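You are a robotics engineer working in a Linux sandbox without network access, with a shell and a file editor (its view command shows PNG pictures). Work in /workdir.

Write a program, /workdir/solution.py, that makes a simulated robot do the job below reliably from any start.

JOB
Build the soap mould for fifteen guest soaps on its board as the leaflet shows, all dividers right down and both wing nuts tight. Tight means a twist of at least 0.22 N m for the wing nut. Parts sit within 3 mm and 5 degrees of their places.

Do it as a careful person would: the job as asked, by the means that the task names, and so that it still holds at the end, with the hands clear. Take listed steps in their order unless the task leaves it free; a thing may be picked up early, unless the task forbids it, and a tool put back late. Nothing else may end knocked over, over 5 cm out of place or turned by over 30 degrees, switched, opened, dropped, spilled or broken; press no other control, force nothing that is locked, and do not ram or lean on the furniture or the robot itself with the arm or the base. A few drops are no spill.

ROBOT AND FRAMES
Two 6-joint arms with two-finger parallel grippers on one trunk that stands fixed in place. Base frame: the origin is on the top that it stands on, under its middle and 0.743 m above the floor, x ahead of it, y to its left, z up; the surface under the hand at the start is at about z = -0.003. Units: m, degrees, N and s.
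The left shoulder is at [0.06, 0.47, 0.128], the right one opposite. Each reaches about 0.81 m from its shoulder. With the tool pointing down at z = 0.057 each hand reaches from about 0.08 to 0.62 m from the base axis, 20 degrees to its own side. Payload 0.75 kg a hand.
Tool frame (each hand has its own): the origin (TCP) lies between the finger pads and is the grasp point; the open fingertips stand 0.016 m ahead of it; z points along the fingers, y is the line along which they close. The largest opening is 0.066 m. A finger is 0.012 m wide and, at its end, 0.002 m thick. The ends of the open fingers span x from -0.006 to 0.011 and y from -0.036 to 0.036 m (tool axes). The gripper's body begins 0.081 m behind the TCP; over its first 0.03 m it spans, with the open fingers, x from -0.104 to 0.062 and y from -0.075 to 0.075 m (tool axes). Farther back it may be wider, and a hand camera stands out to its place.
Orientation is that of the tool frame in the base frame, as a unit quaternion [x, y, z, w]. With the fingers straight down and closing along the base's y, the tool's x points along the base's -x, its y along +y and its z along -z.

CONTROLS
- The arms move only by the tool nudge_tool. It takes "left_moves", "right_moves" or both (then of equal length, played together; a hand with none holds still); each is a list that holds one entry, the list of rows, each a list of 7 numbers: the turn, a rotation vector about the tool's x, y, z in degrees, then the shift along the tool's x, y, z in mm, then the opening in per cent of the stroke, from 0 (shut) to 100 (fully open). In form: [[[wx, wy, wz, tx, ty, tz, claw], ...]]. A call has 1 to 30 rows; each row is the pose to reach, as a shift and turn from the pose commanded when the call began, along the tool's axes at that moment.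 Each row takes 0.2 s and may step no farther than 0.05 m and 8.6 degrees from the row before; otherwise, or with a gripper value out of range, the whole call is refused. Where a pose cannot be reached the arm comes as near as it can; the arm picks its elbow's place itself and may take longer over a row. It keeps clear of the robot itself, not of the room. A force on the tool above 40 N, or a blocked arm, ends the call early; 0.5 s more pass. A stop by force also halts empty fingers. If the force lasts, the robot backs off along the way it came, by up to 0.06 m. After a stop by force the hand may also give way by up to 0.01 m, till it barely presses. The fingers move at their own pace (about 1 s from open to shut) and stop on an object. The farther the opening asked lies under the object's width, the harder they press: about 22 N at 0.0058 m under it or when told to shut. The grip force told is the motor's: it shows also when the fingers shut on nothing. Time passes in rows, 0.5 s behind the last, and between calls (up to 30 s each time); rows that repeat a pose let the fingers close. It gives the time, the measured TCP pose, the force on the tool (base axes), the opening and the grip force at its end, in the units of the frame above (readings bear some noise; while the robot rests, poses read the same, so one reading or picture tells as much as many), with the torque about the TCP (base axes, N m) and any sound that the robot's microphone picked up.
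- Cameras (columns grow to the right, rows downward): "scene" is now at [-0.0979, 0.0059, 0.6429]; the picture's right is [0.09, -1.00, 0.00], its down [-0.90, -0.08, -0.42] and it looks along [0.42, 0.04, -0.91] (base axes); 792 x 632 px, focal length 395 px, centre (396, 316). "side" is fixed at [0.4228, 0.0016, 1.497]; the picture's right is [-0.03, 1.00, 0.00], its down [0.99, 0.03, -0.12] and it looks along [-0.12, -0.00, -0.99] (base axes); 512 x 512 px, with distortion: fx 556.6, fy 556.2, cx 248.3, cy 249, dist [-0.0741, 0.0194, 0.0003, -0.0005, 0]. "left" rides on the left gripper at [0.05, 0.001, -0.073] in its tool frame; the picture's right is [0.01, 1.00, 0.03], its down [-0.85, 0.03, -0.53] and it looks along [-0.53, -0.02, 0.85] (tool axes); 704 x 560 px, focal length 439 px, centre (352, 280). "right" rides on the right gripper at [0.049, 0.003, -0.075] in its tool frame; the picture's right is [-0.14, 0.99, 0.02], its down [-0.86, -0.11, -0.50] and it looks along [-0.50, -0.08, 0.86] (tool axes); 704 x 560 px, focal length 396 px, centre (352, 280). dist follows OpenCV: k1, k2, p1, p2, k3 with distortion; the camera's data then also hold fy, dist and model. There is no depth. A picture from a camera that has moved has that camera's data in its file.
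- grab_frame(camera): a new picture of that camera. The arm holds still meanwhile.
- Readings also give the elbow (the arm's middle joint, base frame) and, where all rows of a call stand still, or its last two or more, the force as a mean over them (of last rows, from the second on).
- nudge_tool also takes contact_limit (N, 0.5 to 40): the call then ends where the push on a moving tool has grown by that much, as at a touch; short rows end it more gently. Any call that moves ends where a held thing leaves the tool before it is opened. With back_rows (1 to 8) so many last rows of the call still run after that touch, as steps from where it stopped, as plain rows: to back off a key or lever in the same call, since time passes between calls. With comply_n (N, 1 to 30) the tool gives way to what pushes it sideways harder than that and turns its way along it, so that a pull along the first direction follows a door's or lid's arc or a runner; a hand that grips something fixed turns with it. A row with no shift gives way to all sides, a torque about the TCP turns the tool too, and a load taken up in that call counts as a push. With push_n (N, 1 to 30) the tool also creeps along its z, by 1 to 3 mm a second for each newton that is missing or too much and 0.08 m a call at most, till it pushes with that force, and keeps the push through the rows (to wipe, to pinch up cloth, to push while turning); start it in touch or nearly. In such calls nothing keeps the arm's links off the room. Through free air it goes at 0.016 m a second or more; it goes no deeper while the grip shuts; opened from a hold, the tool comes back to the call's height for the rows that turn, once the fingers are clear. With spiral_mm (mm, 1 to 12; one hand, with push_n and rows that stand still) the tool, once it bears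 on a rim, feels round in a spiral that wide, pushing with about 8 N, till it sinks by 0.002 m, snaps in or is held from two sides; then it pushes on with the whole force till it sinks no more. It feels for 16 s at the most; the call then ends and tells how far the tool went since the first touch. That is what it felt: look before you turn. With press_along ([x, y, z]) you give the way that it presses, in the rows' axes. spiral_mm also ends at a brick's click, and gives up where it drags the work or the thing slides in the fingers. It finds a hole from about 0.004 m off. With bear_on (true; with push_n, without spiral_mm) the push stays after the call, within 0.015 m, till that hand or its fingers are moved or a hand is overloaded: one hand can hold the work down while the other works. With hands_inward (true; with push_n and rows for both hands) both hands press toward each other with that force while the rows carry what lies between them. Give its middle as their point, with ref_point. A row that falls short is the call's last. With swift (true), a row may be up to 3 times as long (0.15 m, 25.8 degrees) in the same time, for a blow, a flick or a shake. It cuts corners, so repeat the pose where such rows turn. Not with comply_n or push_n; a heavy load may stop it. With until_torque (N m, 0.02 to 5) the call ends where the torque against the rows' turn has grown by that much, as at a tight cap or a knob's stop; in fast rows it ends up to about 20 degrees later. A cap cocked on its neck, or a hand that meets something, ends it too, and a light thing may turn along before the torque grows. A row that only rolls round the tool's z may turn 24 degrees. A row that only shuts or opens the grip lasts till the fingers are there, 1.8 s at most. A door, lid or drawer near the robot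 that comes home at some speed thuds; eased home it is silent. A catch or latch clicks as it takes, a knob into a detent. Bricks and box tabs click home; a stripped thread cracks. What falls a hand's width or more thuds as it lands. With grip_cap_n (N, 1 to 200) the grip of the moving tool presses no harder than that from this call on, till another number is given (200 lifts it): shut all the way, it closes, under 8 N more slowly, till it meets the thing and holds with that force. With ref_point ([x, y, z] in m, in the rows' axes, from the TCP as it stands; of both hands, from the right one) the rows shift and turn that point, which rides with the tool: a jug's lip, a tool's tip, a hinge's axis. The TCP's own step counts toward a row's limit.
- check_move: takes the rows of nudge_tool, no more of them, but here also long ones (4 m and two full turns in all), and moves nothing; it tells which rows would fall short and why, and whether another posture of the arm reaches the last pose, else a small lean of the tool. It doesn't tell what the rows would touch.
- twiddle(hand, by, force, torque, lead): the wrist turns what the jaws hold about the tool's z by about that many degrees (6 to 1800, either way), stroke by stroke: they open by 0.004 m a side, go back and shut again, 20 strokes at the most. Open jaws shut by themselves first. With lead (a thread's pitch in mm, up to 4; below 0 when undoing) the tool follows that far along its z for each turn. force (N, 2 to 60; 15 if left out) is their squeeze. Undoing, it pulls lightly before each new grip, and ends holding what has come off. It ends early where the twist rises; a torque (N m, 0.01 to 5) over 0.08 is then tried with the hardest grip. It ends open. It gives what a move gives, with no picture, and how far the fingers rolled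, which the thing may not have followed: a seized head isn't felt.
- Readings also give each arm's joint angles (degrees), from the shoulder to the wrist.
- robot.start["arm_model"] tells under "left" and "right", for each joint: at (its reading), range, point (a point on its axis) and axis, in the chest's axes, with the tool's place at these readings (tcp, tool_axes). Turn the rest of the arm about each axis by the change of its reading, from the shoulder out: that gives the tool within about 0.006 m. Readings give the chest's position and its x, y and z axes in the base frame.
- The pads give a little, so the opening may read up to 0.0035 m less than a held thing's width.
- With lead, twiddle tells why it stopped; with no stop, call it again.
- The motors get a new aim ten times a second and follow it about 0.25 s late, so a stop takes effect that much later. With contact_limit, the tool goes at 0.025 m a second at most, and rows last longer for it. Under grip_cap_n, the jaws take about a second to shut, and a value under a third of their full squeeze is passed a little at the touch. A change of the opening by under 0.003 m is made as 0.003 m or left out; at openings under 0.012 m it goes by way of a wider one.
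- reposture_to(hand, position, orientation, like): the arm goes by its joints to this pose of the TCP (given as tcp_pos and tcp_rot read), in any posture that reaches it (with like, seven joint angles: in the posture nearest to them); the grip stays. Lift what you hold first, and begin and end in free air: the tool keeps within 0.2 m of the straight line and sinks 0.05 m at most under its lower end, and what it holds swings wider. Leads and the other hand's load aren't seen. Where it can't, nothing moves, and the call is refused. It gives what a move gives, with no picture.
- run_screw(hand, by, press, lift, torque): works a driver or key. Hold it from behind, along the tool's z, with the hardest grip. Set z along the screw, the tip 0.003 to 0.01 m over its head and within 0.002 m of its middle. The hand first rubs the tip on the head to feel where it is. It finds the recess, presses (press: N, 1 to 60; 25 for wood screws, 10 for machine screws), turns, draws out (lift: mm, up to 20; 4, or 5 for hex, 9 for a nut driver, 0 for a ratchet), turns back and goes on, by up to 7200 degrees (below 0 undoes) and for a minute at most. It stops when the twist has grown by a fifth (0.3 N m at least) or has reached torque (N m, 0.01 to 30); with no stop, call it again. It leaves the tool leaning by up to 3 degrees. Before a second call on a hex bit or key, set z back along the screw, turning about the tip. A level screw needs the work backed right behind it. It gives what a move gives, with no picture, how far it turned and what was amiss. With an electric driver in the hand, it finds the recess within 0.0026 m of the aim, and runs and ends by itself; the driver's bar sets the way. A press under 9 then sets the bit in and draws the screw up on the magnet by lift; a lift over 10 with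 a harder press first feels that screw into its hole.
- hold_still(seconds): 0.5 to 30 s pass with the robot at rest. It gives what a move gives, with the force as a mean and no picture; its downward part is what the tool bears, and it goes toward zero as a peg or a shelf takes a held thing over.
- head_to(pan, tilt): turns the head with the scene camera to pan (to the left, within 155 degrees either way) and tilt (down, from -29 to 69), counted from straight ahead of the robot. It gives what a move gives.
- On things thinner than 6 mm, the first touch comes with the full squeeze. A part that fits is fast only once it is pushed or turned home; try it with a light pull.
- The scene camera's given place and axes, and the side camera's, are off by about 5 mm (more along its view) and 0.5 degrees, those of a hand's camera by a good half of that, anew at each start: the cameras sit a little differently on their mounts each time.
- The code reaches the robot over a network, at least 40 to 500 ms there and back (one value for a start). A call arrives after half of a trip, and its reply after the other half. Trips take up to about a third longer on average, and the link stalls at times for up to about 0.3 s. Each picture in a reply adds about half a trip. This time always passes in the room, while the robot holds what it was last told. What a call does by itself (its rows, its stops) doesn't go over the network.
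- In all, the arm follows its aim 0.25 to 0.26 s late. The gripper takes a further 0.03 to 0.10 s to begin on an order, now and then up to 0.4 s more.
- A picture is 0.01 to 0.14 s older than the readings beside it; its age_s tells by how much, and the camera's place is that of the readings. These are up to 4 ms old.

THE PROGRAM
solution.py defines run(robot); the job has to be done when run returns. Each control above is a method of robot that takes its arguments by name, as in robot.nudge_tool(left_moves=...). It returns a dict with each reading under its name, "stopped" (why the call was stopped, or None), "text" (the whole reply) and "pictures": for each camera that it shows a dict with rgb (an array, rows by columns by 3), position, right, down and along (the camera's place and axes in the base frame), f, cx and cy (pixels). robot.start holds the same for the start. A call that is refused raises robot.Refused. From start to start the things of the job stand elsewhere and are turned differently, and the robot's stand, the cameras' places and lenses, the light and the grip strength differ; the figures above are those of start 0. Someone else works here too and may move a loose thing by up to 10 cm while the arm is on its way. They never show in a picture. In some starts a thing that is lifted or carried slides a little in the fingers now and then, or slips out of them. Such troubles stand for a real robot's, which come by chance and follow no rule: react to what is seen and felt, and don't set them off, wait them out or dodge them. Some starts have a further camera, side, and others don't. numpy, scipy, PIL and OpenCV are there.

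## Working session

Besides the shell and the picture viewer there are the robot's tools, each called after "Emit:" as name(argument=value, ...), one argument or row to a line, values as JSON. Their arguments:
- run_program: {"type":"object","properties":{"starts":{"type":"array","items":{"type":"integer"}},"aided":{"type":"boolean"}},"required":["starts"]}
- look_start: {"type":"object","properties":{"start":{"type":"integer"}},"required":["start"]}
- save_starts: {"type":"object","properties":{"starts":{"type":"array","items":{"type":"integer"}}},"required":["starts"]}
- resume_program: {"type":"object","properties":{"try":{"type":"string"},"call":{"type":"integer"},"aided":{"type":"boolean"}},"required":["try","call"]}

Start 0 reads:
clock: 0.0
left_tcp_pos: [0.3513, 0.0474, 0.2438]
left_tcp_rot: [0.002, 1.0, 0.007, -0.004]
left_force: [0.7, -1.0, 0.3]
left_moment: [-0.01, -0.04, 0.03]
left_opening: 0.0659
left_grip_force: 0.0
left_joint angles: [55.4, 45.4, 0.0, 15.2, 0.0, 120.4, 55.2]
left_elbow: [0.2051, 0.26, 0.296]
right_tcp_pos: [0.2888, -0.2048, 0.3143]
right_tcp_rot: [-0.001, 1.0, -0.005, -0.004]
right_force: [0.2, -0.1, 0.1]
right_moment: [0.05, 0.0, 0.03]
right_opening: 0.0659
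right_grip_force: 0.1
right_joint angles: [49.2, 1.2, 0.0, 71.9, 0.1, 107.6, 49.1]
right_elbow: [0.1029, -0.4199, 0.427]
chest position: [0.0, 0.0001, 0.1279]
chest axes: [[1.0, -0.0003, 0.0], [0.0003, 1.0, 0.0], [0.0, 0.0, 1.0]]
head pan, tilt: [5.4, 64.9]
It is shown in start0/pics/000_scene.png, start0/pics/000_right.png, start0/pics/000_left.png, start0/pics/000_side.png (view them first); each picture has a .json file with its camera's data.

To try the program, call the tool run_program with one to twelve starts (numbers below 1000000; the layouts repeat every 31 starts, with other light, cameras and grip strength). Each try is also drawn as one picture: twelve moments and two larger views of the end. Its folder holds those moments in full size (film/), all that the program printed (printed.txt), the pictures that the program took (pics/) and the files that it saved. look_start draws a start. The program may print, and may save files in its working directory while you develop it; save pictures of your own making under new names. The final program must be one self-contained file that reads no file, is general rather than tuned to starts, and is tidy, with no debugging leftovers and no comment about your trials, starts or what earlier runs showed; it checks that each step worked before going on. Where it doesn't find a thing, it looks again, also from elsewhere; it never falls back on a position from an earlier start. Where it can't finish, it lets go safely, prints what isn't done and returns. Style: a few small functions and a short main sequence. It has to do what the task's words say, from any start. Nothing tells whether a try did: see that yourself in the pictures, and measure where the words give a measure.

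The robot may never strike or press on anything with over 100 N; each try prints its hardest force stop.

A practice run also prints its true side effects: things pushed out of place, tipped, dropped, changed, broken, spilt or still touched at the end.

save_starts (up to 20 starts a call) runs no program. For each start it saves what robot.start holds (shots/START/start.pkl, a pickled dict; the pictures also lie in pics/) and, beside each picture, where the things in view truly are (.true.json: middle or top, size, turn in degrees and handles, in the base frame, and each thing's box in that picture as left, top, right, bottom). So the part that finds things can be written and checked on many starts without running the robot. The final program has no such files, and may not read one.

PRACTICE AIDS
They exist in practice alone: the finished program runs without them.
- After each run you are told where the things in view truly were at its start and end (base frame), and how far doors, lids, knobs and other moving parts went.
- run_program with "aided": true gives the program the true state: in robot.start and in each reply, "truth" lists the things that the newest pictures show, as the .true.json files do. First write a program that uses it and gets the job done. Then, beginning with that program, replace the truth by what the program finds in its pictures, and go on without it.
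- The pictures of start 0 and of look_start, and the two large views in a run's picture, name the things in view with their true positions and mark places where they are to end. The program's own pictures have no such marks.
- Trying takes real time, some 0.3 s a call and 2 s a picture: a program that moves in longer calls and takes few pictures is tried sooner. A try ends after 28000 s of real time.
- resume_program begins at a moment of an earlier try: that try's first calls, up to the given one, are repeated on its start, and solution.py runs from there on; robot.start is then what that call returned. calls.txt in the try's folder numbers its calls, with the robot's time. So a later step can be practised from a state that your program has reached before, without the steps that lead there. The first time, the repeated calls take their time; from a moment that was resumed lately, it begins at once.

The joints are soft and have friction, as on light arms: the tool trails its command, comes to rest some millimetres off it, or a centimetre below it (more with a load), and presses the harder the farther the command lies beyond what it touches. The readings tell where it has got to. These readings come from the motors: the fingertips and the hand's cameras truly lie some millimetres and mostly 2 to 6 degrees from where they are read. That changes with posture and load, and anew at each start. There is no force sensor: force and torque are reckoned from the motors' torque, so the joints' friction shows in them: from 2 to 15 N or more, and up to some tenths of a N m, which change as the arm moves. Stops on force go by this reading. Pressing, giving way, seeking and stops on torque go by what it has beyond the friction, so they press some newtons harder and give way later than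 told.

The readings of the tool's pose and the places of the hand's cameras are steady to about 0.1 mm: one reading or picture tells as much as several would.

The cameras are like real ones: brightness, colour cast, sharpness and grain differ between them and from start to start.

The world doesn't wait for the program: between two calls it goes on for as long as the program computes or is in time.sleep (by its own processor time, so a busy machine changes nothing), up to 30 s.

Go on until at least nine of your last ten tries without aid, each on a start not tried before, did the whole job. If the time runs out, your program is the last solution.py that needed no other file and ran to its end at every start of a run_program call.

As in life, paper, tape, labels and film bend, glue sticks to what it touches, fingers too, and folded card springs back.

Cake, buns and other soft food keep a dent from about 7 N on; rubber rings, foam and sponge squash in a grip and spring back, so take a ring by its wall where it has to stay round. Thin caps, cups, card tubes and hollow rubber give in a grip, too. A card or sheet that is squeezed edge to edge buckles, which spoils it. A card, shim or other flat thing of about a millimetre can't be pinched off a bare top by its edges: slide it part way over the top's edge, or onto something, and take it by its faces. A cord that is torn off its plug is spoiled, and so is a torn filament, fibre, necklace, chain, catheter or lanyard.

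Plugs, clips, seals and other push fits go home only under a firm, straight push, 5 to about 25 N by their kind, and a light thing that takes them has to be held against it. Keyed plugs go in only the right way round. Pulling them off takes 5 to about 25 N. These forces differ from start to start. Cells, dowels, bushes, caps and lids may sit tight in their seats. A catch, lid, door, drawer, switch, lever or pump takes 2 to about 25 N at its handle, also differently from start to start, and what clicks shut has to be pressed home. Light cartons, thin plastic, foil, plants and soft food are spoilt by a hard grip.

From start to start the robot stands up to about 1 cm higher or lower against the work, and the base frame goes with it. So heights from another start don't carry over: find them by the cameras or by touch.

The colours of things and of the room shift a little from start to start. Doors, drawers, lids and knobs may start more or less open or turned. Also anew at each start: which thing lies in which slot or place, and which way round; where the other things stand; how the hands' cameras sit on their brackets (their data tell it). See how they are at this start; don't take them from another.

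```bash
cd /workdir; ls -laR . | head -50; for f in start0/pics/*.json; do echo $f; cat $f; echo; done; nproc; free -g; python3 -V; pip list 2>/dev/null
```

```text
.:
total 16
drwxr-xr-x  4 agent agent 4096 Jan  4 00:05 .
drwxr-xr-x 22 root  root  4096 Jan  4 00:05 ..
drwxr-xr-x  2 agent agent 4096 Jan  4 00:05 pics
drwxr-xr-x  3 agent agent 4096 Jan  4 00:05 start0

./pics:
total 8
drwxr-xr-x 2 agent agent 4096 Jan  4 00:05 .
drwxr-xr-x 4 agent agent 4096 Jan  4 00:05 ..

./start0:
total 12
drwxr-xr-x 3 agent agent 4096 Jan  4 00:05 .
drwxr-xr-x 4 agent agent 4096 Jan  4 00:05 ..
drwxr-xr-x 2 agent agent 4096 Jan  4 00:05 pics

./start0/pics:
total 2024
drwxr-xr-x 2 agent agent   4096 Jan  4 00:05 .
drwxr-xr-x 3 agent agent   4096 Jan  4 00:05 ..
-rw-r--r-- 1 agent agent    200 Jan  1  1970 000_left.json
-rw-r--r-- 1 agent agent 527208 Jan  1  1970 000_left.png
-rw-r--r-- 1 agent agent    201 Jan  1  1970 000_right.json
-rw-r--r-- 1 agent agent 554307 Jan  1  1970 000_right.png
-rw-r--r-- 1 agent agent    199 Jan  1  1970 000_scene.json
-rw-r--r-- 1 agent agent 611271 Jan  1  1970 000_scene.png
-rw-r--r-- 1 agent agent    276 Jan  1  1970 000_side.json
-rw-r--r-- 1 agent agent 345019 Jan  1  1970 000_side.png
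start0/pics/000_left.json
{"position": [0.3018, 0.0461, 0.3177], "right": [-0.0134, 0.9997, -0.0204], "down": [0.8527, 0.0221, 0.5219], "along": [0.5222, -0.0105, -0.8528], "f": 439.1, "cx": 352.0, "cy": 280.0, "age_s": 0.052}
start0/pics/000_right.json
{"position": [0.2413, -0.2008, 0.3879], "right": [0.1339, 0.9906, -0.0281], "down": [0.8613, -0.1023, 0.4978], "along": [0.4902, -0.0909, -0.8668], "f": 396.1, "cx": 352.0, "cy": 280.0, "age_s": 0.042}
start0/pics/000_scene.json
{"position": [-0.0979, 0.0059, 0.6429], "right": [0.0937, -0.9956, 0.0], "down": [-0.9016, -0.0849, -0.4242], "along": [0.4223, 0.0398, -0.9056], "f": 395.2, "cx": 396.0, "cy": 316.0, "age_s": 0.024}
start0/pics/000_side.json
{"position": [0.4228, 0.0016, 1.497], "right": [-0.0281, 0.9996, 0.0], "down": [0.9924, 0.0279, -0.1201], "along": [-0.1201, -0.0034, -0.9928], "f": 556.6, "cx": 248.3, "cy": 249.0, "fy": 556.2, "dist": [-0.0741, 0.0194, 0.0003, -0.0005, 0], "model": "radial", "age_s": 0.061}
2
               total        used        free      shared  buff/cache   available
Mem:               3           0           3           0           0           3
Swap:              0           0           0
Python 3.13.15
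```

View /workdir/start0/pics/000_scene.png

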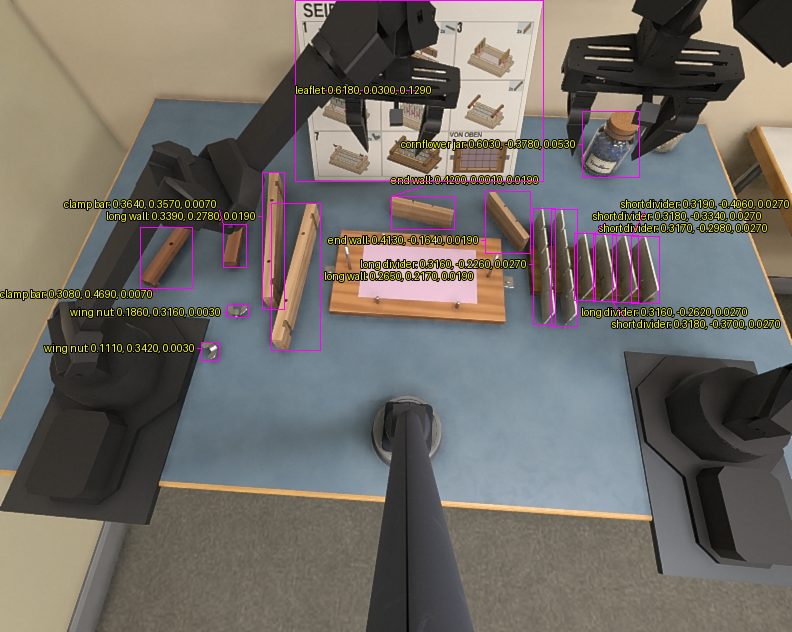

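View /workdir/start0/pics/000_right.png

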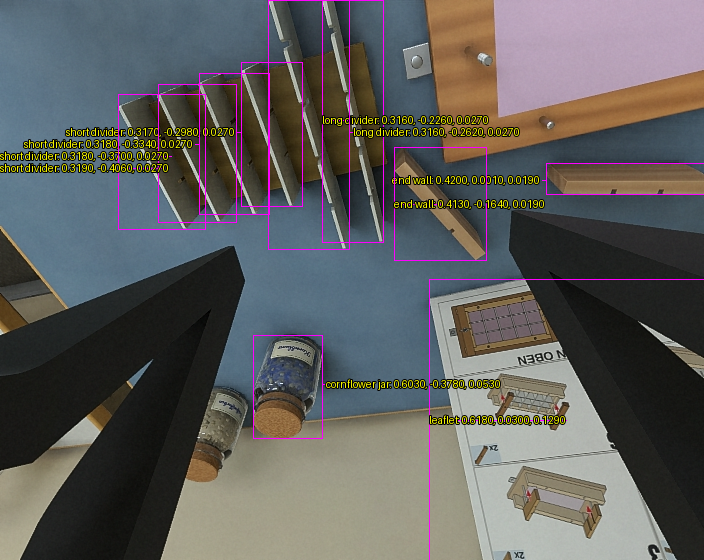

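View /workdir/start0/pics/000_left.png

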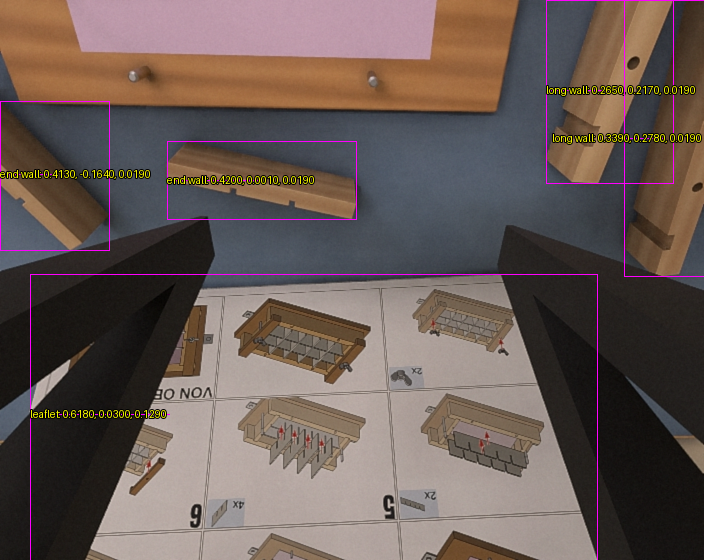

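View /workdir/start0/pics/000_side.png

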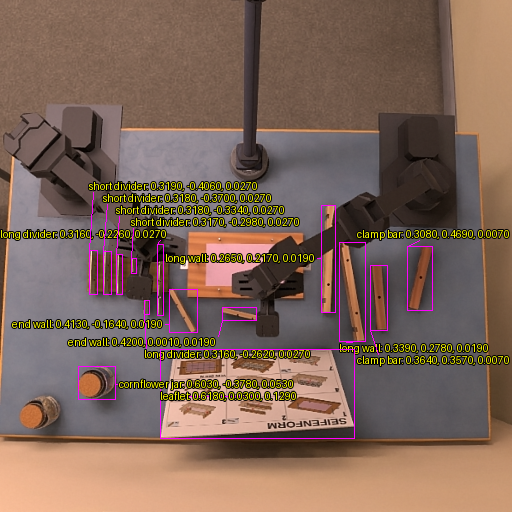

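Emit:
save_starts(
  starts=[0,1,2,3,4,5,6,7,8,9,10,11,12,13,14,15,16,17,18,19],
)

```text
shots/0: start.pkl, pics/000_scene.true.json, pics/000_right.true.json, pics/000_left.true.json, pics/000_side.true.json
shots/1: start.pkl, pics/000_scene.true.json, pics/000_right.true.json, pics/000_left.true.json, pics/000_side.true.json
shots/2: start.pkl, pics/000_scene.true.json, pics/000_right.true.json, pics/000_left.true.json, pics/000_side.true.json
shots/3: start.pkl, pics/000_scene.true.json, pics/000_right.true.json, pics/000_left.true.json, pics/000_side.true.json
shots/4: start.pkl, pics/000_scene.true.json, pics/000_right.true.json, pics/000_left.true.json, pics/000_side.true.json
shots/5: start.pkl, pics/000_scene.true.json, pics/000_right.true.json, pics/000_left.true.json, pics/000_side.true.json
shots/6: start.pkl, pics/000_scene.true.json, pics/000_right.true.json, pics/000_left.true.json, pics/000_side.true.json
shots/7: start.pkl, pics/000_scene.true.json, pics/000_right.true.json, pics/000_left.true.json, pics/000_side.true.json
shots/8: start.pkl, pics/000_scene.true.json, pics/000_right.true.json, pics/000_left.true.json, pics/000_side.true.json
shots/9: start.pkl, pics/000_scene.true.json, pics/000_right.true.json, pics/000_left.true.json, pics/000_side.true.json
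shots/10: start.pkl, pics/000_scene.true.json, pics/000_right.true.json, pics/000_left.true.json, pics/000_side.true.json
shots/11: start.pkl, pics/000_scene.true.json, pics/000_right.true.json, pics/000_left.true.json, pics/000_side.true.json
shots/12: start.pkl, pics/000_scene.true.json, pics/000_right.true.json, pics/000_left.true.json, pics/000_side.true.json
shots/13: start.pkl, pics/000_scene.true.json, pics/000_right.true.json, pics/000_left.true.json, pics/000_side.true.json
shots/14: start.pkl, pics/000_scene.true.json, pics/000_right.true.json, pics/000_left.true.json, pics/000_side.true.json
shots/15: start.pkl, pics/000_scene.true.json, pics/000_right.true.json, pics/000_left.true.json, pics/000_side.true.json
shots/16: start.pkl, pics/000_scene.true.json, pics/000_right.true.json, pics/000_left.true.json, pics/000_side.true.json
shots/17: start.pkl, pics/000_scene.true.json, pics/000_right.true.json, pics/000_left.true.json, pics/000_side.true.json
shots/18: start.pkl, pics/000_scene.true.json, pics/000_right.true.json, pics/000_left.true.json, pics/000_side.true.json
shots/19: start.pkl, pics/000_scene.true.json, pics/000_right.true.json, pics/000_left.true.json, pics/000_side.true.json
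```

```bash
cd /workdir; ls -R shots/0; cat shots/0/pics/000_scene.true.json; python3 -c "
import pickle
s=pickle.load(open('shots/0/start.pkl','rb'))
for k,v in s.items():
    if k!='pictures': print(k,repr(v))
for k,v in s['pictures'].items(): print(k,{a:(b if a!='rgb' else b.shape) for a,b in v.items()})
import cv2,scipy,numpy; print(cv2.__version__,scipy.__version__,numpy.__version__)
"; python3 -c "import torch" ; python3 -c "import sklearn"; python3 -c "import matplotlib"; python3 -c "import numba"; which gcc g++ cc
```

```text
shots/0:
pics
start.pkl

shots/0/pics:
000_left.json
000_left.png
000_left.true.json
000_right.json
000_right.png
000_right.true.json
000_scene.json
000_scene.png
000_scene.true.json
000_side.json
000_side.png
000_side.true.json
{"time_s": 0.0, "things": [{"name": "long wall", "centre": [0.265, 0.217, 0.019], "size": [0.284, 0.018, 0.045], "yaw": -2.0, "tilt": 0, "foot_top_z": [-0.003, 0.042], "box": [271, 203, 320, 350]}, {"name": "end wall", "centre": [0.42, 0.001, 0.019], "size": [0.123, 0.012, 0.045], "yaw": 78.0, "tilt": 0, "foot_top_z": [-0.003, 0.042], "box": [391, 196, 454, 229]}, {"name": "long wall", "centre": [0.339, 0.278, 0.019], "size": [0.284, 0.018, 0.045], "yaw": 10.0, "tilt": 0, "foot_top_z": [-0.003, 0.042], "box": [262, 172, 284, 309]}, {"name": "end wall", "centre": [0.413, -0.164, 0.019], "size": [0.123, 0.012, 0.045], "yaw": 31.0, "tilt": 0, "foot_top_z": [-0.003, 0.042], "box": [485, 191, 530, 253]}, {"name": "long divider", "centre": [0.316, -0.226, 0.027], "size": [0.219, 0.003, 0.052], "yaw": 1.0, "tilt": 0, "foot_top_z": [0.001, 0.053], "box": [533, 208, 555, 324]}, {"name": "long divider", "centre": [0.316, -0.262, 0.027], "size": [0.219, 0.003, 0.052], "yaw": 1.0, "tilt": 0, "foot_top_z": [0.001, 0.053], "box":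 [551, 209, 577, 326]}, {"name": "short divider", "centre": [0.317, -0.298, 0.027], "size": [0.113, 0.003, 0.052], "yaw": 1.0, "tilt": 0, "foot_top_z": [0.001, 0.053], "box": [574, 233, 595, 300]}, {"name": "short divider", "centre": [0.318, -0.334, 0.027], "size": [0.113, 0.003, 0.052], "yaw": 1.0, "tilt": 0, "foot_top_z": [0.001, 0.053], "box": [593, 234, 616, 301]}, {"name": "short divider", "centre": [0.318, -0.37, 0.027], "size": [0.113, 0.003, 0.052], "yaw": 1.0, "tilt": 0, "foot_top_z": [0.001, 0.053], "box": [612, 235, 638, 302]}, {"name": "short divider", "centre": [0.319, -0.406, 0.027], "size": [0.113, 0.003, 0.052], "yaw": 1.0, "tilt": 0, "foot_top_z": [0.001, 0.053], "box": [631, 236, 659, 303]}, {"name": "clamp bar", "centre": [0.364, 0.357, 0.007], "size": [0.024, 0.172, 0.021], "yaw": 95.0, "tilt": 0, "foot_top_z": [-0.003, 0.018], "box": [223, 224, 246, 267]}, {"name": "clamp bar", "centre": [0.308, 0.469, 0.007], "size": [0.024, 0.172, 0.021], "yaw": 76.0, "tilt": 0, "foot_top_z": [-0.003, 0.018], "box": [140, 227, 192, 288]}, {"name": "wing nut", "centre": [0.111, 0.342, 0.003], "size": [0.036, 0.014, 0.021], "yaw": -139.0, "tilt": 90, "foot_top_z": [-0.003, 0.01], "box": [201, 342, 219, 360]}, {"name": "wing nut", "centre": [0.186, 0.316, 0.003], "size": [0.036, 0.014, 0.021], "yaw": 96.0, "tilt": 90, "foot_top_z": [-0.003, 0.01], "box": [227, 305, 248, 317]}, {"name": "leaflet", "centre": [0.618, 0.03, 0.129], "size": [0.42, 0.193, 0.265], "yaw": -85.0, "tilt": 0, "foot_top_z": [-0.003, 0.262], "box": [295, 0, 543, 181]}, {"name": "cornflower jar", "centre": [0.603, -0.378, 0.053], "size": [0.076, 0.076, 0.113], "yaw": -115.0, "tilt": 0, "foot_top_z": [-0.003, 0.11], "box": [582, 111, 639, 177]}]}stopped None
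text 'clock: 0.0\nleft_tcp_pos: [0.3513, 0.0474, 0.2438]\nleft_tcp_rot: [0.002, 1.0, 0.007, -0.004]\nleft_force: [0.7, -1.0, 0.3]\nleft_moment: [-0.01, -0.04, 0.03]\nleft_opening: 0.0659\nleft_grip_force: 0.0\nleft_joint angles: [55.4, 45.4, 0.0, 15.2, 0.0, 120.4, 55.2]\nleft_elbow: [0.2051, 0.26, 0.296]\nright_tcp_pos: [0.2888, -0.2048, 0.3143]\nright_tcp_rot: [-0.001, 1.0, -0.005, -0.004]\nright_force: [0.2, -0.1, 0.1]\nright_moment: [0.05, 0.0, 0.03]\nright_opening: 0.0659\nright_grip_force: 0.1\nright_joint angles: [49.2, 1.2, 0.0, 71.9, 0.1, 107.6, 49.1]\nright_elbow: [0.1029, -0.4199, 0.427]\nchest position: [0.0, 0.0001, 0.1279]\nchest axes: [[1.0, -0.0003, 0.0], [0.0003, 1.0, 0.0], [0.0, 0.0, 1.0]]\nhead pan, tilt: [5.4, 64.9]'
clock 0.0
left_tcp_pos [0.3513, 0.0474, 0.2438]
left_tcp_rot [0.002, 1.0, 0.007, -0.004]
left_force [0.7, -1.0, 0.3]
left_moment [-0.01, -0.04, 0.03]
left_opening 0.0659
left_grip_force 0.0
left_joint angles [55.4, 45.4, 0.0, 15.2, 0.0, 120.4, 55.2]
left_elbow [0.2051, 0.26, 0.296]
right_tcp_pos [0.2888, -0.2048, 0.3143]
right_tcp_rot [-0.001, 1.0, -0.005, -0.004]
right_force [0.2, -0.1, 0.1]
right_moment [0.05, 0.0, 0.03]
right_opening 0.0659
right_grip_force 0.1
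right_joint angles [49.2, 1.2, 0.0, 71.9, 0.1, 107.6, 49.1]
right_elbow [0.1029, -0.4199, 0.427]
chest position [0.0, 0.0001, 0.1279]
chest axes [[1.0, -0.0003, 0.0], [0.0003, 1.0, 0.0], [0.0, 0.0, 1.0]]
head pan, tilt [5.4, 64.9]
arm_model {'left': {'at': [55.41, 45.4, 0.0, 15.2, 0.05, 120.37, 55.22], 'range': [[-175.0, 175.0], [-104.0, 70.0], [0.0, 0.0], [2.0, 178.0], [-175.0, 175.0], [-105.0, 126.0], [-175.0, 175.0]], 'point': [[0.06, 0.47, -0.048], [0.06, 0.47, 0.0], [0.06, 0.47, 0.0], [0.205, 0.2597, 0.1683], [0.3039, 0.1163, 0.2665], [0.3533, 0.0446, 0.3156], [0.3523, 0.046, 0.2108]], 'axis': [[0.0, 0.0, -1.0], [0.8233, 0.5676, 0.0], [0.0, 0.0, 0.0], [0.8233, 0.5676, 0.0], [-0.4945, 0.7172, -0.4909], [0.8235, 0.5673, -0.0007], [0.0102, -0.0135, 0.9999]], 'slides': [False, False, False, False, False, False, False], 'tcp': [0.3514, 0.0473, 0.1158], 'tool_axes': [[-1.0, 0.0029, 0.0095], [0.003, 0.9999, 0.0135], [-0.0094, 0.0135, -0.9999]]}, 'right': {'at': [49.16, 1.2, 0.0, 71.88, 0.1, 107.63, 49.06], 'range': [[-175.0, 175.0], [-104.0, 70.0], [0.0, 0.0], [2.0, 178.0], [-175.0, 175.0], [-105.0, 126.0], [-175.0, 175.0]], 'point': [[0.06, -0.47, -0.048], [0.06, -0.47, 0.0], [0.06, -0.47, 0.0], [0.103, -0.4202, 0.2987], [0.2281, -0.2755, 0.357], [0.2907, -0.2031, 0.3861], [0.2897, -0.2039, 0.2813]], 'axis': [[0.0, 0.0, 1.0], [-0.7566, 0.6539, 0.0], [0.0, 0.0, 0.0], [-0.7566, 0.6539, 0.0], [0.6256, 0.7238, 0.2911], [-0.7569, 0.6535, 0.0016], [-0.0093, -0.0083, -0.9999]], 'slides': [False, False, False, False, False, False, False], 'tcp': [0.2889, -0.2047, 0.1863], 'tool_axes': [[-1.0, -0.0015, 0.0085], [-0.0016, 1.0, -0.0083], [-0.0085, -0.0083, -0.9999]]}}
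scene {'position': array([-0.0979,  0.0059,  0.6429]), 'right': array([ 0.0937, -0.9956,  0.    ]), 'down': array([-0.9016, -0.0849, -0.4242]), 'along': array([ 0.4223,  0.0398, -0.9056]), 'f': 395.2, 'cx': 396.0, 'cy': 316.0, 'age_s': 0.024, 'rgb': (632, 792, 3)}
right {'position': array([ 0.2413, -0.2008,  0.3879]), 'right': array([ 0.1339,  0.9906, -0.0281]), 'down': array([ 0.8613, -0.1023,  0.4978]), 'along': array([ 0.4902, -0.0909, -0.8668]), 'f': 396.1, 'cx': 352.0, 'cy': 280.0, 'age_s': 0.042, 'rgb': (560, 704, 3)}
left {'position': array([0.3018, 0.0461, 0.3177]), 'right': array([-0.0134,  0.9997, -0.0204]), 'down': array([0.8527, 0.0221, 0.5219]), 'along': array([ 0.5222, -0.0105, -0.8528]), 'f': 439.1, 'cx': 352.0, 'cy': 280.0, 'age_s': 0.052, 'rgb': (560, 704, 3)}
side {'position': array([0.4228, 0.0016, 1.497 ]), 'right': array([-0.0281,  0.9996,  0.    ]), 'down': array([ 0.9924,  0.0279, -0.1201]), 'along': array([-0.1201, -0.0034, -0.9928]), 'f': 556.6, 'cx': 248.3, 'cy': 249.0, 'fy': 556.2, 'dist': array([-0.0741,  0.0194,  0.0003, -0.0005,  0.    ]), 'model': 'radial', 'age_s': 0.061, 'rgb': (512, 512, 3)}
4.12.0 1.16.1 2.3.5Traceback (most recent call last):
  File "<string>", line 1, in <module>
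    import torch
ModuleNotFoundError: No module named 'torch'
Traceback (most recent call last):
  File "<string>", line 1, in <module>
    import sklearn
ModuleNotFoundError: No module named 'sklearn'
Traceback (most recent call last):
  File "<string>", line 1, in <module>
    import matplotlib
ModuleNotFoundError: No module named 'matplotlib'
Traceback (most recent call last):
  File "<string>", line 1, in <module>
    import numba
ModuleNotFoundError: No module named 'numba'
which: no gcc in (/usr/local/sbin:/usr/local/bin:/usr/sbin:/usr/bin:/sbin:/bin)
which: no g++ in (/usr/local/sbin:/usr/local/bin:/usr/sbin:/usr/bin:/sbin:/bin)
which: no cc in (/usr/local/sbin:/usr/local/bin:/usr/sbin:/usr/bin:/sbin:/bin)
```

Emit:
save_starts(
  starts=[20,21,22,23,24,25,26,27,28,29,30],
)

```text
shots/20: start.pkl, pics/000_scene.true.json, pics/000_right.true.json, pics/000_left.true.json, pics/000_side.true.json
shots/21: start.pkl, pics/000_scene.true.json, pics/000_right.true.json, pics/000_left.true.json, pics/000_side.true.json
shots/22: start.pkl, pics/000_scene.true.json, pics/000_right.true.json, pics/000_left.true.json, pics/000_side.true.json
shots/23: start.pkl, pics/000_scene.true.json, pics/000_right.true.json, pics/000_left.true.json, pics/000_side.true.json
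shots/24: start.pkl, pics/000_scene.true.json, pics/000_right.true.json, pics/000_left.true.json, pics/000_side.true.json
shots/25: start.pkl, pics/000_scene.true.json, pics/000_right.true.json, pics/000_left.true.json, pics/000_side.true.json
shots/26: start.pkl, pics/000_scene.true.json, pics/000_right.true.json, pics/000_left.true.json, pics/000_side.true.json
shots/27: start.pkl, pics/000_scene.true.json, pics/000_right.true.json, pics/000_left.true.json, pics/000_side.true.json
shots/28: start.pkl, pics/000_scene.true.json, pics/000_right.true.json, pics/000_left.true.json, pics/000_side.true.json
shots/29: start.pkl, pics/000_scene.true.json, pics/000_right.true.json, pics/000_left.true.json, pics/000_side.true.json
shots/30: start.pkl, pics/000_scene.true.json, pics/000_right.true.json, pics/000_left.true.json, pics/000_side.true.json
```

```bash
cd /workdir; mkdir -p tmp; cat > tmp/mont.py <<'E'
import cv2,numpy as np,sys
def mont(ims,cols,out):
    h=max(i.shape[0] for i in ims);w=max(i.shape[1] for i in ims)
    rows=(len(ims)+cols-1)//cols
    M=np.zeros((rows*h,cols*w,3),np.uint8)
    for k,i in enumerate(ims):
        M[k//cols*h:k//cols*h+i.shape[0],k%cols*w:k%cols*w+i.shape[1]]=i
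    cv2.imwrite(out,M)
if __name__=='__main__':
    mont([cv2.imread(f) for f in sys.argv[3:]],int(sys.argv[2]),sys.argv[1])
E
python3 -c "
import sys; sys.path.insert(0,'tmp')
from mont import *
for g in range(3):
    mont([cv2.imread(f'shots/{i}/pics/000_scene.png')[:480] for i in range(g*6+1,g*6+7)],2,f'tmp/m{g}.png')
"
```

```text
(no output)
```

View /workdir/tmp/m0.png

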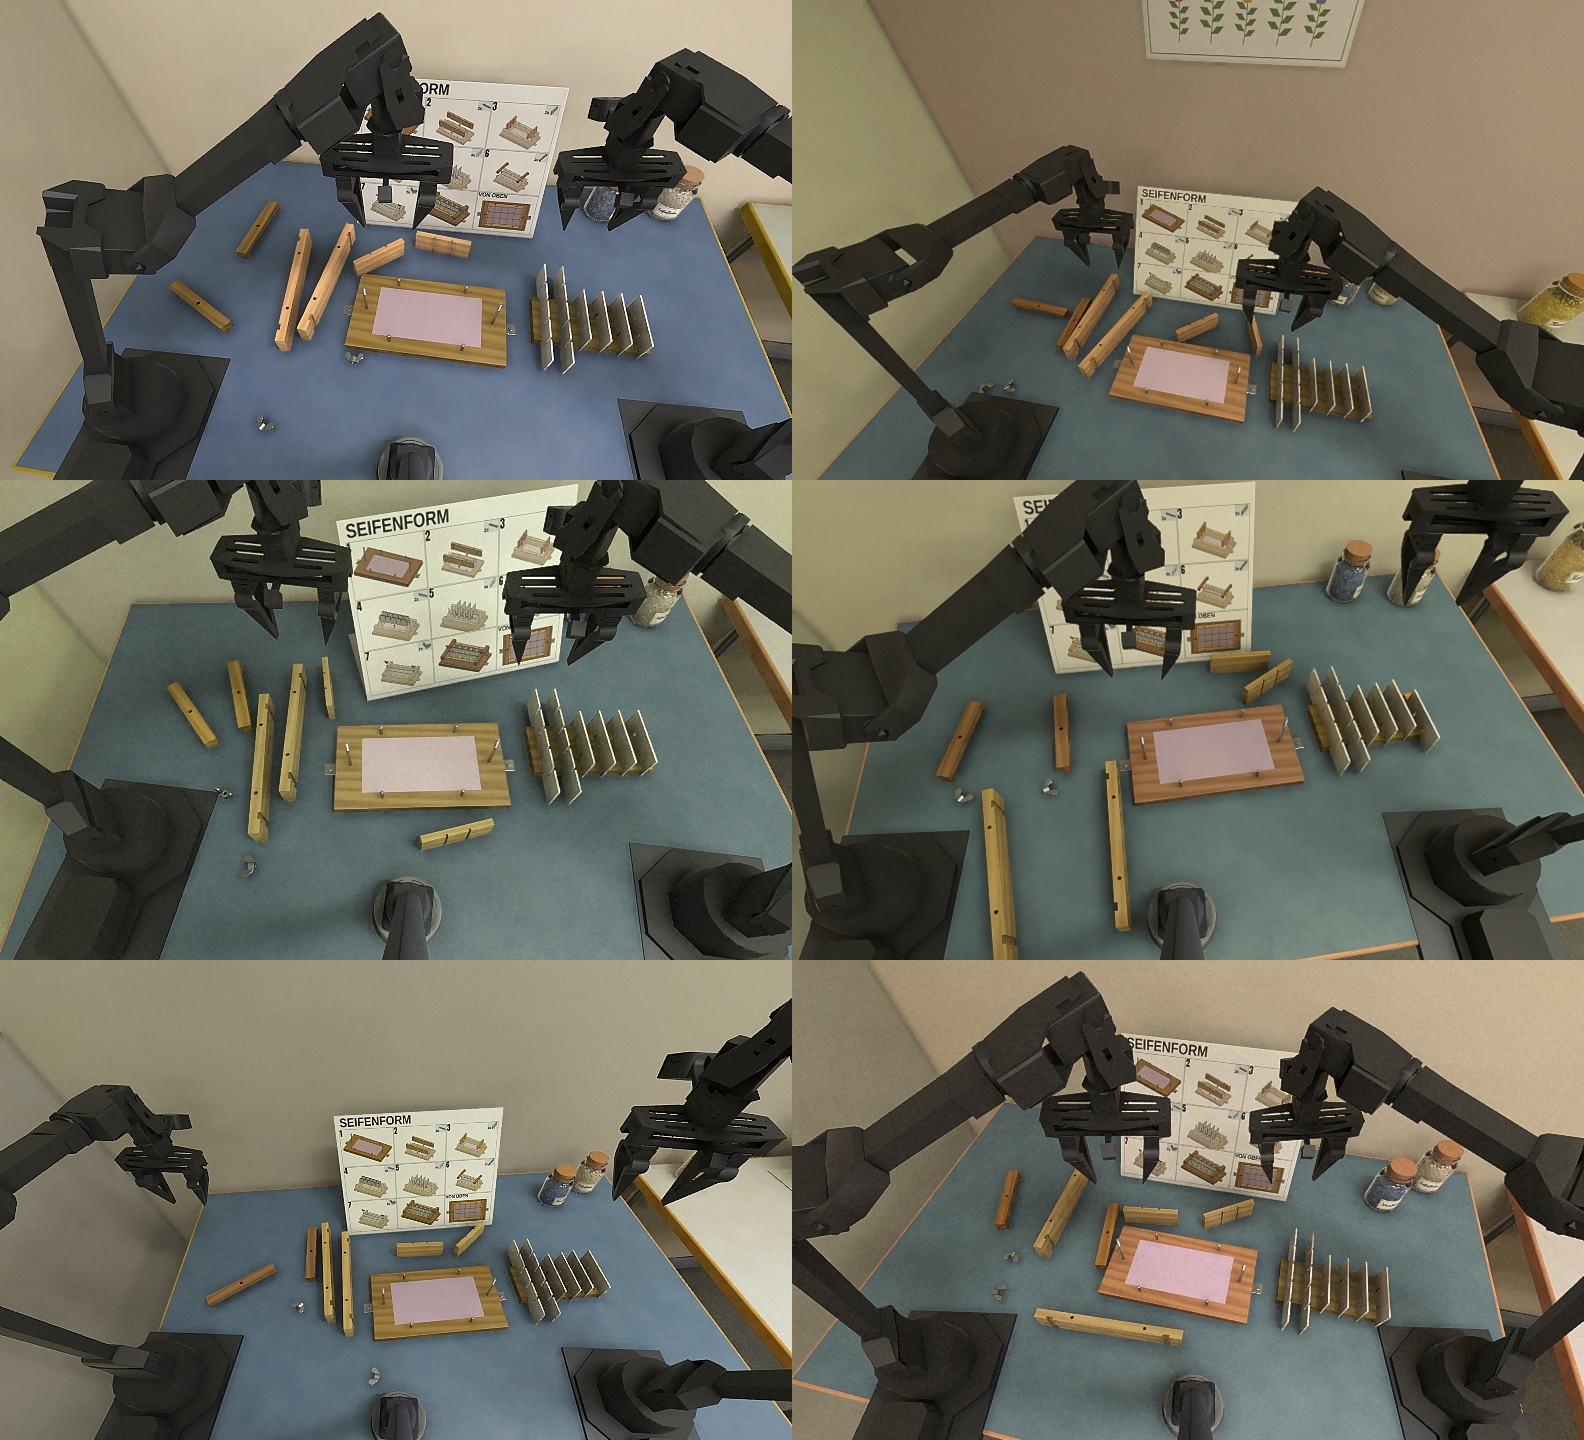

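View /workdir/tmp/m1.png

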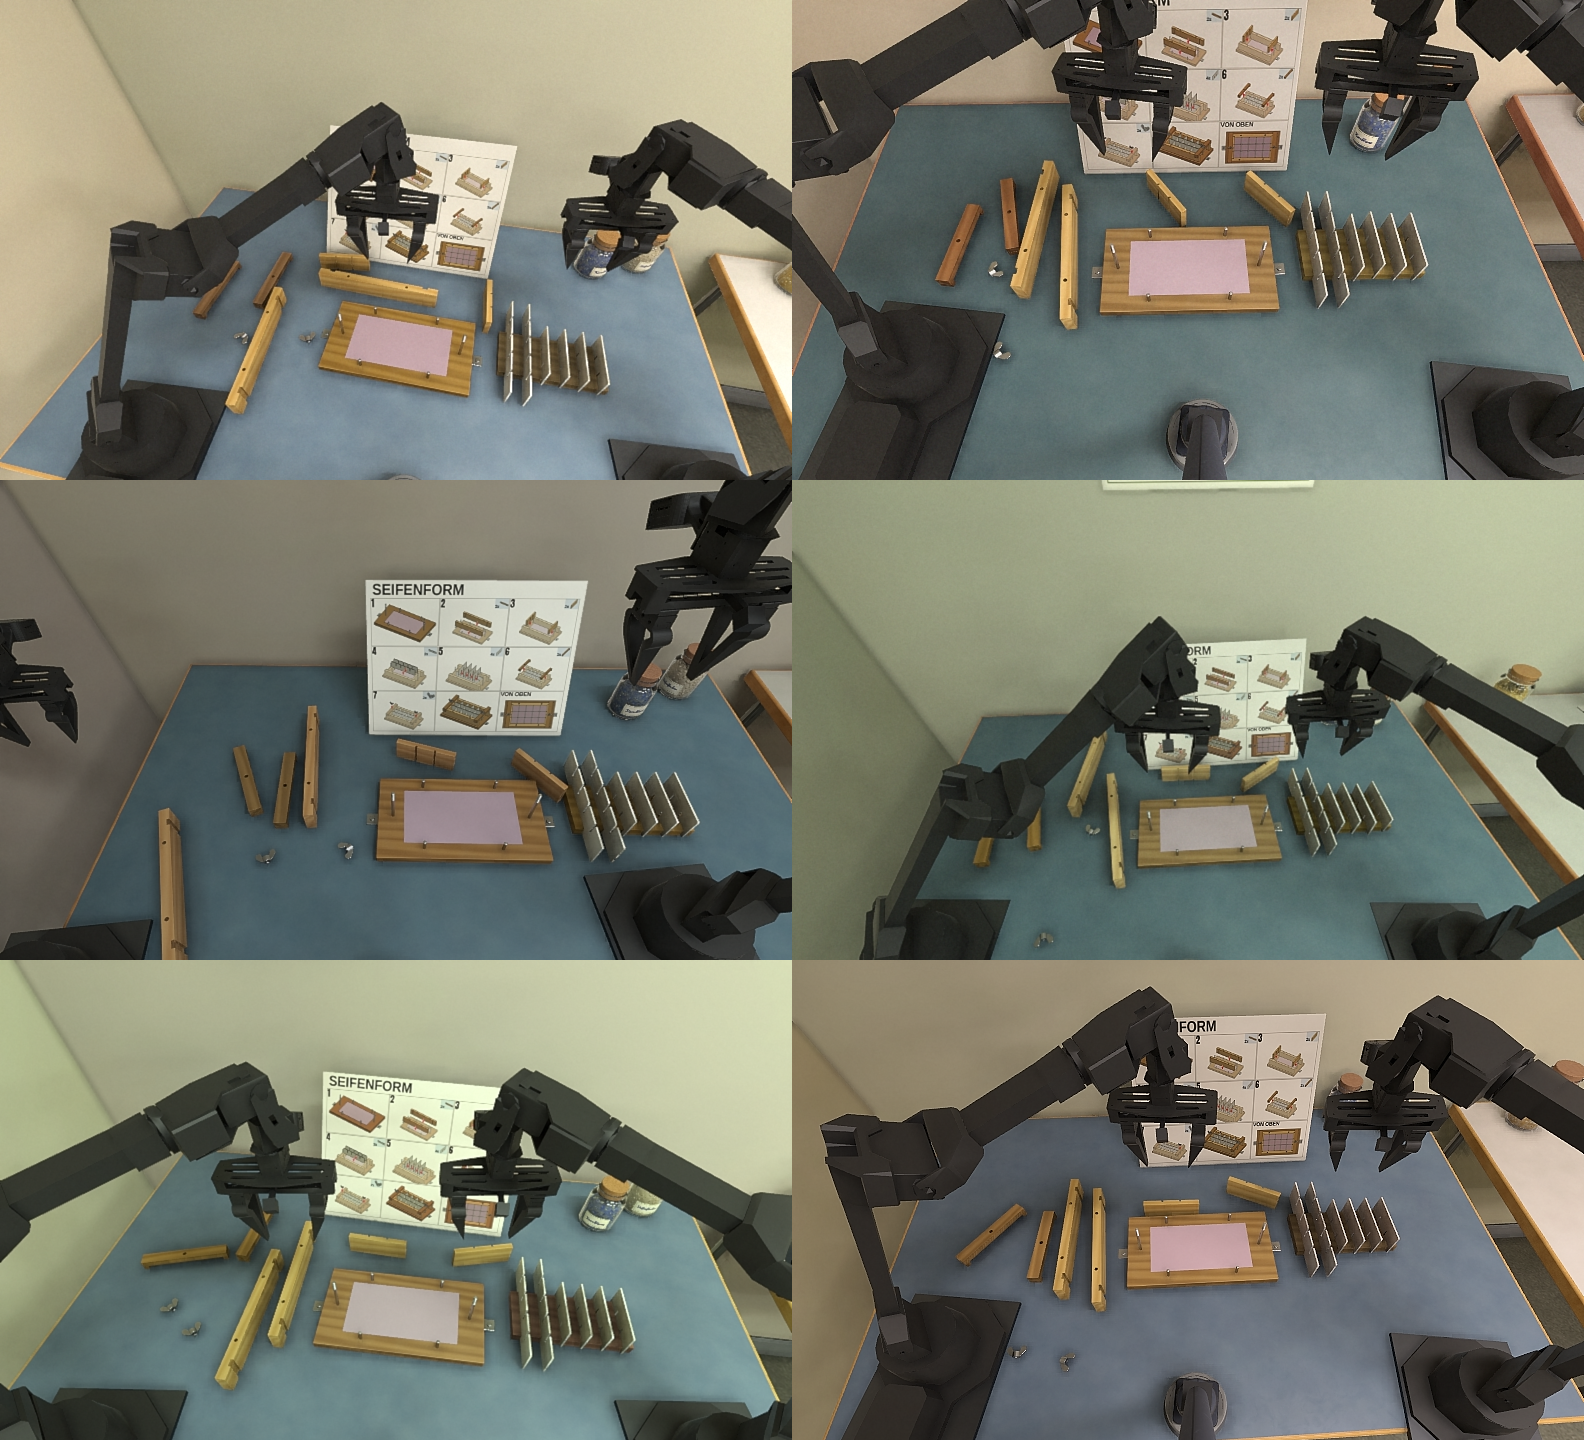

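```bash
cd /workdir; cat > tmp/tab.py <<'E'
import json,glob,pickle
ab={'long wall':'LW','end wall':'EW','long divider':'LD','short divider':'SD','clamp bar':'CB','wing nut':'WN','leaflet':'LF'}
for i in range(31):
    seen={}
    for f in glob.glob(f'shots/{i}/pics/*.true.json'):
        for t in json.load(open(f))['things']:
            seen[(t['name'],tuple(t['centre']))]=t
    s=pickle.load(open(f'shots/{i}/start.pkl','rb'))
    out=[]
    cnt={}
    for k in sorted(seen):
        t=seen[k]
        n=ab.get(k[0])
        if n is None: continue
        cnt[n]=cnt.get(n,0)+1
        if n in('SD','LD') and cnt[n]>1: continue
        if n=='SD': continue
        out.append(f"{n}({t['centre'][0]*1000:.0f},{t['centre'][1]*1000:.0f},{t['yaw']:.0f}{',t%d'%t['tilt'] if t['tilt'] else ''})")
    print(i,t['foot_top_z'][0],' '.join(out))
E
python3 tmp/tab.py; python3 - <<'E'
import json,glob
S=set()
for f in glob.glob('/workdir/shots/*/pics/*.true.json'):
    for t in json.load(open(f))['things']:
        S.add((t['name'],tuple(t['size']),tuple(sorted(t.keys()))))
for s in sorted(S): print(s)
E
```

```text
0 -0.003 CB(308,469,76) CB(364,357,95) EW(413,-164,31) EW(420,1,78) LF(618,30,-85) LD(316,-262,1) LW(265,217,-2) LW(339,278,10) WN(111,342,-139,t90) WN(186,316,96,t90)
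1 0.0 CB(273,462,-30) CB(499,406,80) EW(431,107,129) EW(484,-30,-99) LF(643,-32,-91) LD(312,-272,-2) LW(336,272,-176) LW(363,206,-9) WN(52,260,64,t90) WN(193,125,89,t90)
2 -0.008 CB(405,426,-91) CB(437,547,-5) EW(435,91,130) EW(449,-57,14) LF(638,92,-91) LD(316,-158,-2) LW(389,291,-18) LW(438,379,-5) WN(181,554,-29,t90) WN(196,500,35,t90)
3 -0.002 CB(322,464,-45) CB(380,385,115) EW(134,-65,-68) EW(413,208,-164) LF(574,-29,-68) LD(327,-210,9) LW(225,290,12) LW(307,252,9) WN(41,267,-173,t90) WN(163,347,-104)
4 -0.002 CB(351,407,-100) CB(362,218,-83) EW(458,-192,-54) EW(514,-142,92) LF(629,45,-86) LD(351,-291,6) LW(85,290,14) LW(129,102,-174) WN(231,385,60,t90) WN(242,232,27,t90)
5 -0.007 CB(299,403,-141) CB(406,248,-81) EW(421,-42,95) EW(464,-180,139) LD(330,-301,8) LW(317,139,9) LW(347,193,11) WN(86,54,170,t90) WN(245,250,-127,t90)
6 -0.005 CB(365,203,88) CB(464,462,95) EW(413,109,87) EW(425,-69,-67) LF(616,-22,-100) LD(251,-226,-11) LW(139,164,-97) LW(443,312,-11) WN(213,411,-5,t90) WN(301,410,-106,t90)
7 -0.009 CB(420,495,83) CB(465,372,-96) EW(439,-144,-2) EW(534,208,-86) LF(654,51,-95) LD(321,-219,-5) LW(272,335,0) LW(461,114,83) WN(294,389,-117,t90) WN(313,246,117,t90)
8 -0.007 CB(297,485,-89) CB(373,412,-69) EW(441,117,-139) EW(462,-81,46) LF(625,103,-82) LD(351,-163,8) LW(294,273,13) LW(346,348,-176) WN(98,346,50,t90) WN(250,406,42,t90)
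9 -0.008 CB(407,158,-94) CB(438,236,107) EW(379,-341,32) EW(455,-127,-114) LD(296,-434,-7) LW(219,333,14) LW(459,105,-1) WN(261,43,-151,t90) WN(261,186,108,t90)
10 -0.002 CB(325,458,98) CB(364,366,-75) EW(494,-179,129) EW(497,11,-86) LF(641,-75,-84) LD(376,-261,4) LW(334,170,11) LW(514,262,-5) WN(90,272,-72,t90) WN(331,226,69,t90)
11 -0.008 CB(460,461,-169) CB(543,325,-101) EW(470,-168,99) EW(491,53,81) LF(669,-29,-99) LD(327,-265,-6) LW(315,278,-7) LW(397,214,-5) WN(285,392,130,t90) WN(336,452,141,t90)
12 -0.008 CB(303,354,-85) CB(322,472,61) EW(418,86,97) EW(482,-96,71) LF(684,-12,-81) LD(384,-204,8) LW(304,228,12) LW(325,297,7) WN(59,241,-13,t90) WN(69,338,102,t90)
13 -0.007 CB(-12,256,167) CB(376,406,-48) EW(426,30,-89) EW(557,-254,-59) LF(628,52,-75) LD(375,-244,14) LW(223,179,21) LW(225,237,-164) WN(51,257,-79,t90) WN(169,330,-174,t90)
14 0.0 CB(358,477,-74) CB(479,370,-87) EW(484,-160,-84) EW(508,75,93) LF(646,-66,-85) LD(340,-301,-2) LW(319,161,-10) LW(411,245,-7) WN(176,358,-32,t90) WN(216,278,103,t90)
15 -0.008 CB(453,380,65) CB(506,520,82) EW(267,405,45) EW(440,-88,53) LD(334,-208,-3) LW(183,414,-90) LW(366,243,-19) WN(249,528,-177,t90) WN(326,398,129,t90)
16 -0.002 CB(70,351,-88) CB(284,337,-74) EW(138,-55,74) EW(391,-11,97) LF(605,9,-77) LD(339,-261,13) LW(206,140,-150) LW(297,270,26) WN(76,219,60,t90) WN(222,496,-28,t90)
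17 -0.007 CB(284,327,-84) CB(334,492,-161) EW(427,85,-122) EW(465,-95,-39) LF(648,-103,-89) LD(324,-285,1) LW(370,193,-5) LW(415,255,-2) WN(154,195,145,t90) WN(232,379,20,t90)
18 -0.008 CB(399,186,-40) CB(521,402,-69) EW(61,-179,-169) EW(524,189,81) LF(587,-129,-101) LD(291,-314,-4) LW(120,176,-6) LW(183,-31,-92) WN(225,230,100,t90) WN(347,299,-73,t90)
19 -0.005 CB(469,353,-100) CB(541,514,43) EW(433,-147,-15) EW(467,-22,-73) LF(630,-102,-101) LD(263,-223,-10) LW(312,259,-9) LW(443,277,-21) WN(184,398,-167,t90) WN(325,413,25,t90)
20 -0.006 CB(398,321,63) CB(429,452,95) EW(416,143,-73) EW(429,-46,52) LF(601,-13,-89) LD(306,-242,3) LW(34,158,25) LW(353,237,174) WN(242,488,93,t90) WN(321,418,125,t90)
21 -0.005 CB(261,505,19) CB(416,395,106) EW(387,113,-97) EW(433,147,-78) LF(597,88,-82) LD(329,-231,6) LW(227,249,6) LW(350,322,-168) WN(63,337,5,t90) WN(196,373,47,t90)
22 -0.006 CB(148,178,-5) CB(323,420,109) EW(425,-60,-86) EW(460,111,77) LF(625,102,-87) LD(357,-238,6) LW(319,212,10) LW(338,261,5) WN(217,345,28,t90) WN(273,320,-75,t90)
23 -0.009 CB(114,328,-82) CB(483,352,178) EW(123,79,-90) EW(441,-214,-76) LF(626,-100,-96) LD(275,-283,-8) LW(373,227,-6) LW(392,145,-17) WN(222,171,-129,t90) WN(283,337,115,t90)
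24 -0.003 CB(325,396,-87) CB(429,283,-90) EW(462,-165,92) EW(476,-20,69) LF(645,61,-85) LD(358,-301,4) LW(331,199,12) LW(358,142,14) WN(77,82,168,t90) WN(209,276,126,t90)
25 -0.008 CB(346,435,97) CB(376,307,-104) EW(446,-170,-60) EW(500,102,82) LF(627,-139,-90) LD(312,-274,-2) LW(361,252,-4) LW(382,203,-1) WN(235,335,-75,t90) WN(441,354,22,t90)
26 -0.005 CB(475,481,74) CB(489,586,-93) EW(465,-187,92) EW(518,129,-152) LF(674,56,-98) LD(323,-120,-8) LW(413,388,-4) LW(455,316,-10) WN(224,383,-115,t90) WN(257,559,150,t90)
27 -0.004 CB(223,413,-69) CB(235,359,-71) EW(353,120,-75) EW(385,-155,4) LF(577,86,-77) LD(321,-201,13) LW(262,245,13) LW(299,333,27) WN(79,256,-34,t90) WN(91,97,167,t90)
28 -0.004 CB(22,325,64) CB(361,356,-162) EW(423,-370,-116) EW(439,8,5) LD(278,-370,-3) LW(270,135,-4) LW(298,190,2) WN(196,283,154,t90) WN(275,283,-96)
29 -0.007 CB(400,523,-151) CB(492,298,-98) EW(379,-171,177) EW(442,18,66) LF(640,-25,-101) LD(293,-257,-8) LW(351,224,-6) LW(375,263,-7) WN(184,351,-149,t90) WN(310,362,-25,t90)
30 -0.009 CB(302,177,81) CB(349,395,-78) EW(359,-142,74) EW(408,78,124) LF(560,-156,-106) LD(259,-273,-7) LW(332,226,-7) LW(335,275,-10) WN(138,307,152,t90) WN(379,322,-7,t90)
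('clamp bar', (0.024, 0.172, 0.021), ('box', 'centre', 'foot_top_z', 'name', 'size', 'tilt', 'yaw'))
('clamp bar', (0.024, 0.172, 0.021), ('centre', 'foot_top_z', 'name', 'size', 'tilt', 'yaw'))
('cornflower jar', (0.076, 0.076, 0.113), ('box', 'centre', 'foot_top_z', 'name', 'size', 'tilt', 'yaw'))
('cornflower jar', (0.076, 0.076, 0.113), ('centre', 'foot_top_z', 'name', 'size', 'tilt', 'yaw'))
('end wall', (0.123, 0.012, 0.045), ('box', 'centre', 'foot_top_z', 'name', 'size', 'tilt', 'yaw'))
('end wall', (0.123, 0.012, 0.045), ('centre', 'foot_top_z', 'name', 'size', 'tilt', 'yaw'))
('leaflet', (0.42, 0.193, 0.265), ('box', 'centre', 'foot_top_z', 'name', 'size', 'tilt', 'yaw'))
('leaflet', (0.42, 0.193, 0.265), ('centre', 'foot_top_z', 'name', 'size', 'tilt', 'yaw'))
('long divider', (0.219, 0.003, 0.052), ('box', 'centre', 'foot_top_z', 'name', 'size', 'tilt', 'yaw'))
('long divider', (0.219, 0.003, 0.052), ('centre', 'foot_top_z', 'name', 'size', 'tilt', 'yaw'))
('long wall', (0.284, 0.018, 0.045), ('box', 'centre', 'foot_top_z', 'name', 'size', 'tilt', 'yaw'))
('long wall', (0.284, 0.018, 0.045), ('centre', 'foot_top_z', 'name', 'size', 'tilt', 'yaw'))
('short divider', (0.113, 0.003, 0.052), ('box', 'centre', 'foot_top_z', 'name', 'size', 'tilt', 'yaw'))
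('short divider', (0.113, 0.003, 0.052), ('centre', 'foot_top_z', 'name', 'size', 'tilt', 'yaw'))
('soap flake jar', (0.076, 0.076, 0.113), ('box', 'centre', 'foot_top_z', 'name', 'size', 'tilt', 'yaw'))
('soap flake jar', (0.076, 0.076, 0.113), ('centre', 'foot_top_z', 'name', 'size', 'tilt', 'yaw'))
('wing nut', (0.036, 0.014, 0.021), ('box', 'centre', 'foot_top_z', 'name', 'size', 'tilt', 'yaw'))
('wing nut', (0.036, 0.014, 0.021), ('centre', 'foot_top_z', 'name', 'size', 'tilt', 'yaw'))
```

Emit:
look_start(
  start=9,
)

```text
clock: 0.0
left_tcp_pos: [0.3949, 0.4699, 0.2044]
left_tcp_rot: [0.0, 1.0, 0.001, -0.005]
left_force: [-0.3, 0.4, -0.5]
left_moment: [-0.01, 0.02, 0.01]
left_opening: 0.066
left_grip_force: 0.1
left_joint angles: [0.1, -4.0, 0.0, 99.3, -0.1, 85.4, 0.1]
left_elbow: [0.098, 0.47, 0.4311]
right_tcp_pos: [0.2483, -0.3376, 0.3734]
right_tcp_rot: [0.0, 1.0, -0.003, -0.003]
right_force: [0.3, -0.2, 0.7]
right_moment: [0.03, -0.02, -0.02]
right_opening: 0.066
right_grip_force: 0.0
right_joint angles: [35.2, -17.5, 0.0, 79.4, -0.1, 118.5, 35.1]
right_elbow: [0.0329, -0.4889, 0.4321]
chest position: [-0.0001, -0.0001, 0.128]
chest axes: [[1.0, 0.0001, 0.0], [-0.0001, 1.0, 0.0], [0.0, 0.0, 1.0]]
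head pan, tilt: [-6.4, 55.0]
pictures: runs/003_start9/pics/000_scene.png, runs/003_start9/pics/000_right.png, runs/003_start9/pics/000_left.png, runs/003_start9/pics/000_side.png
```

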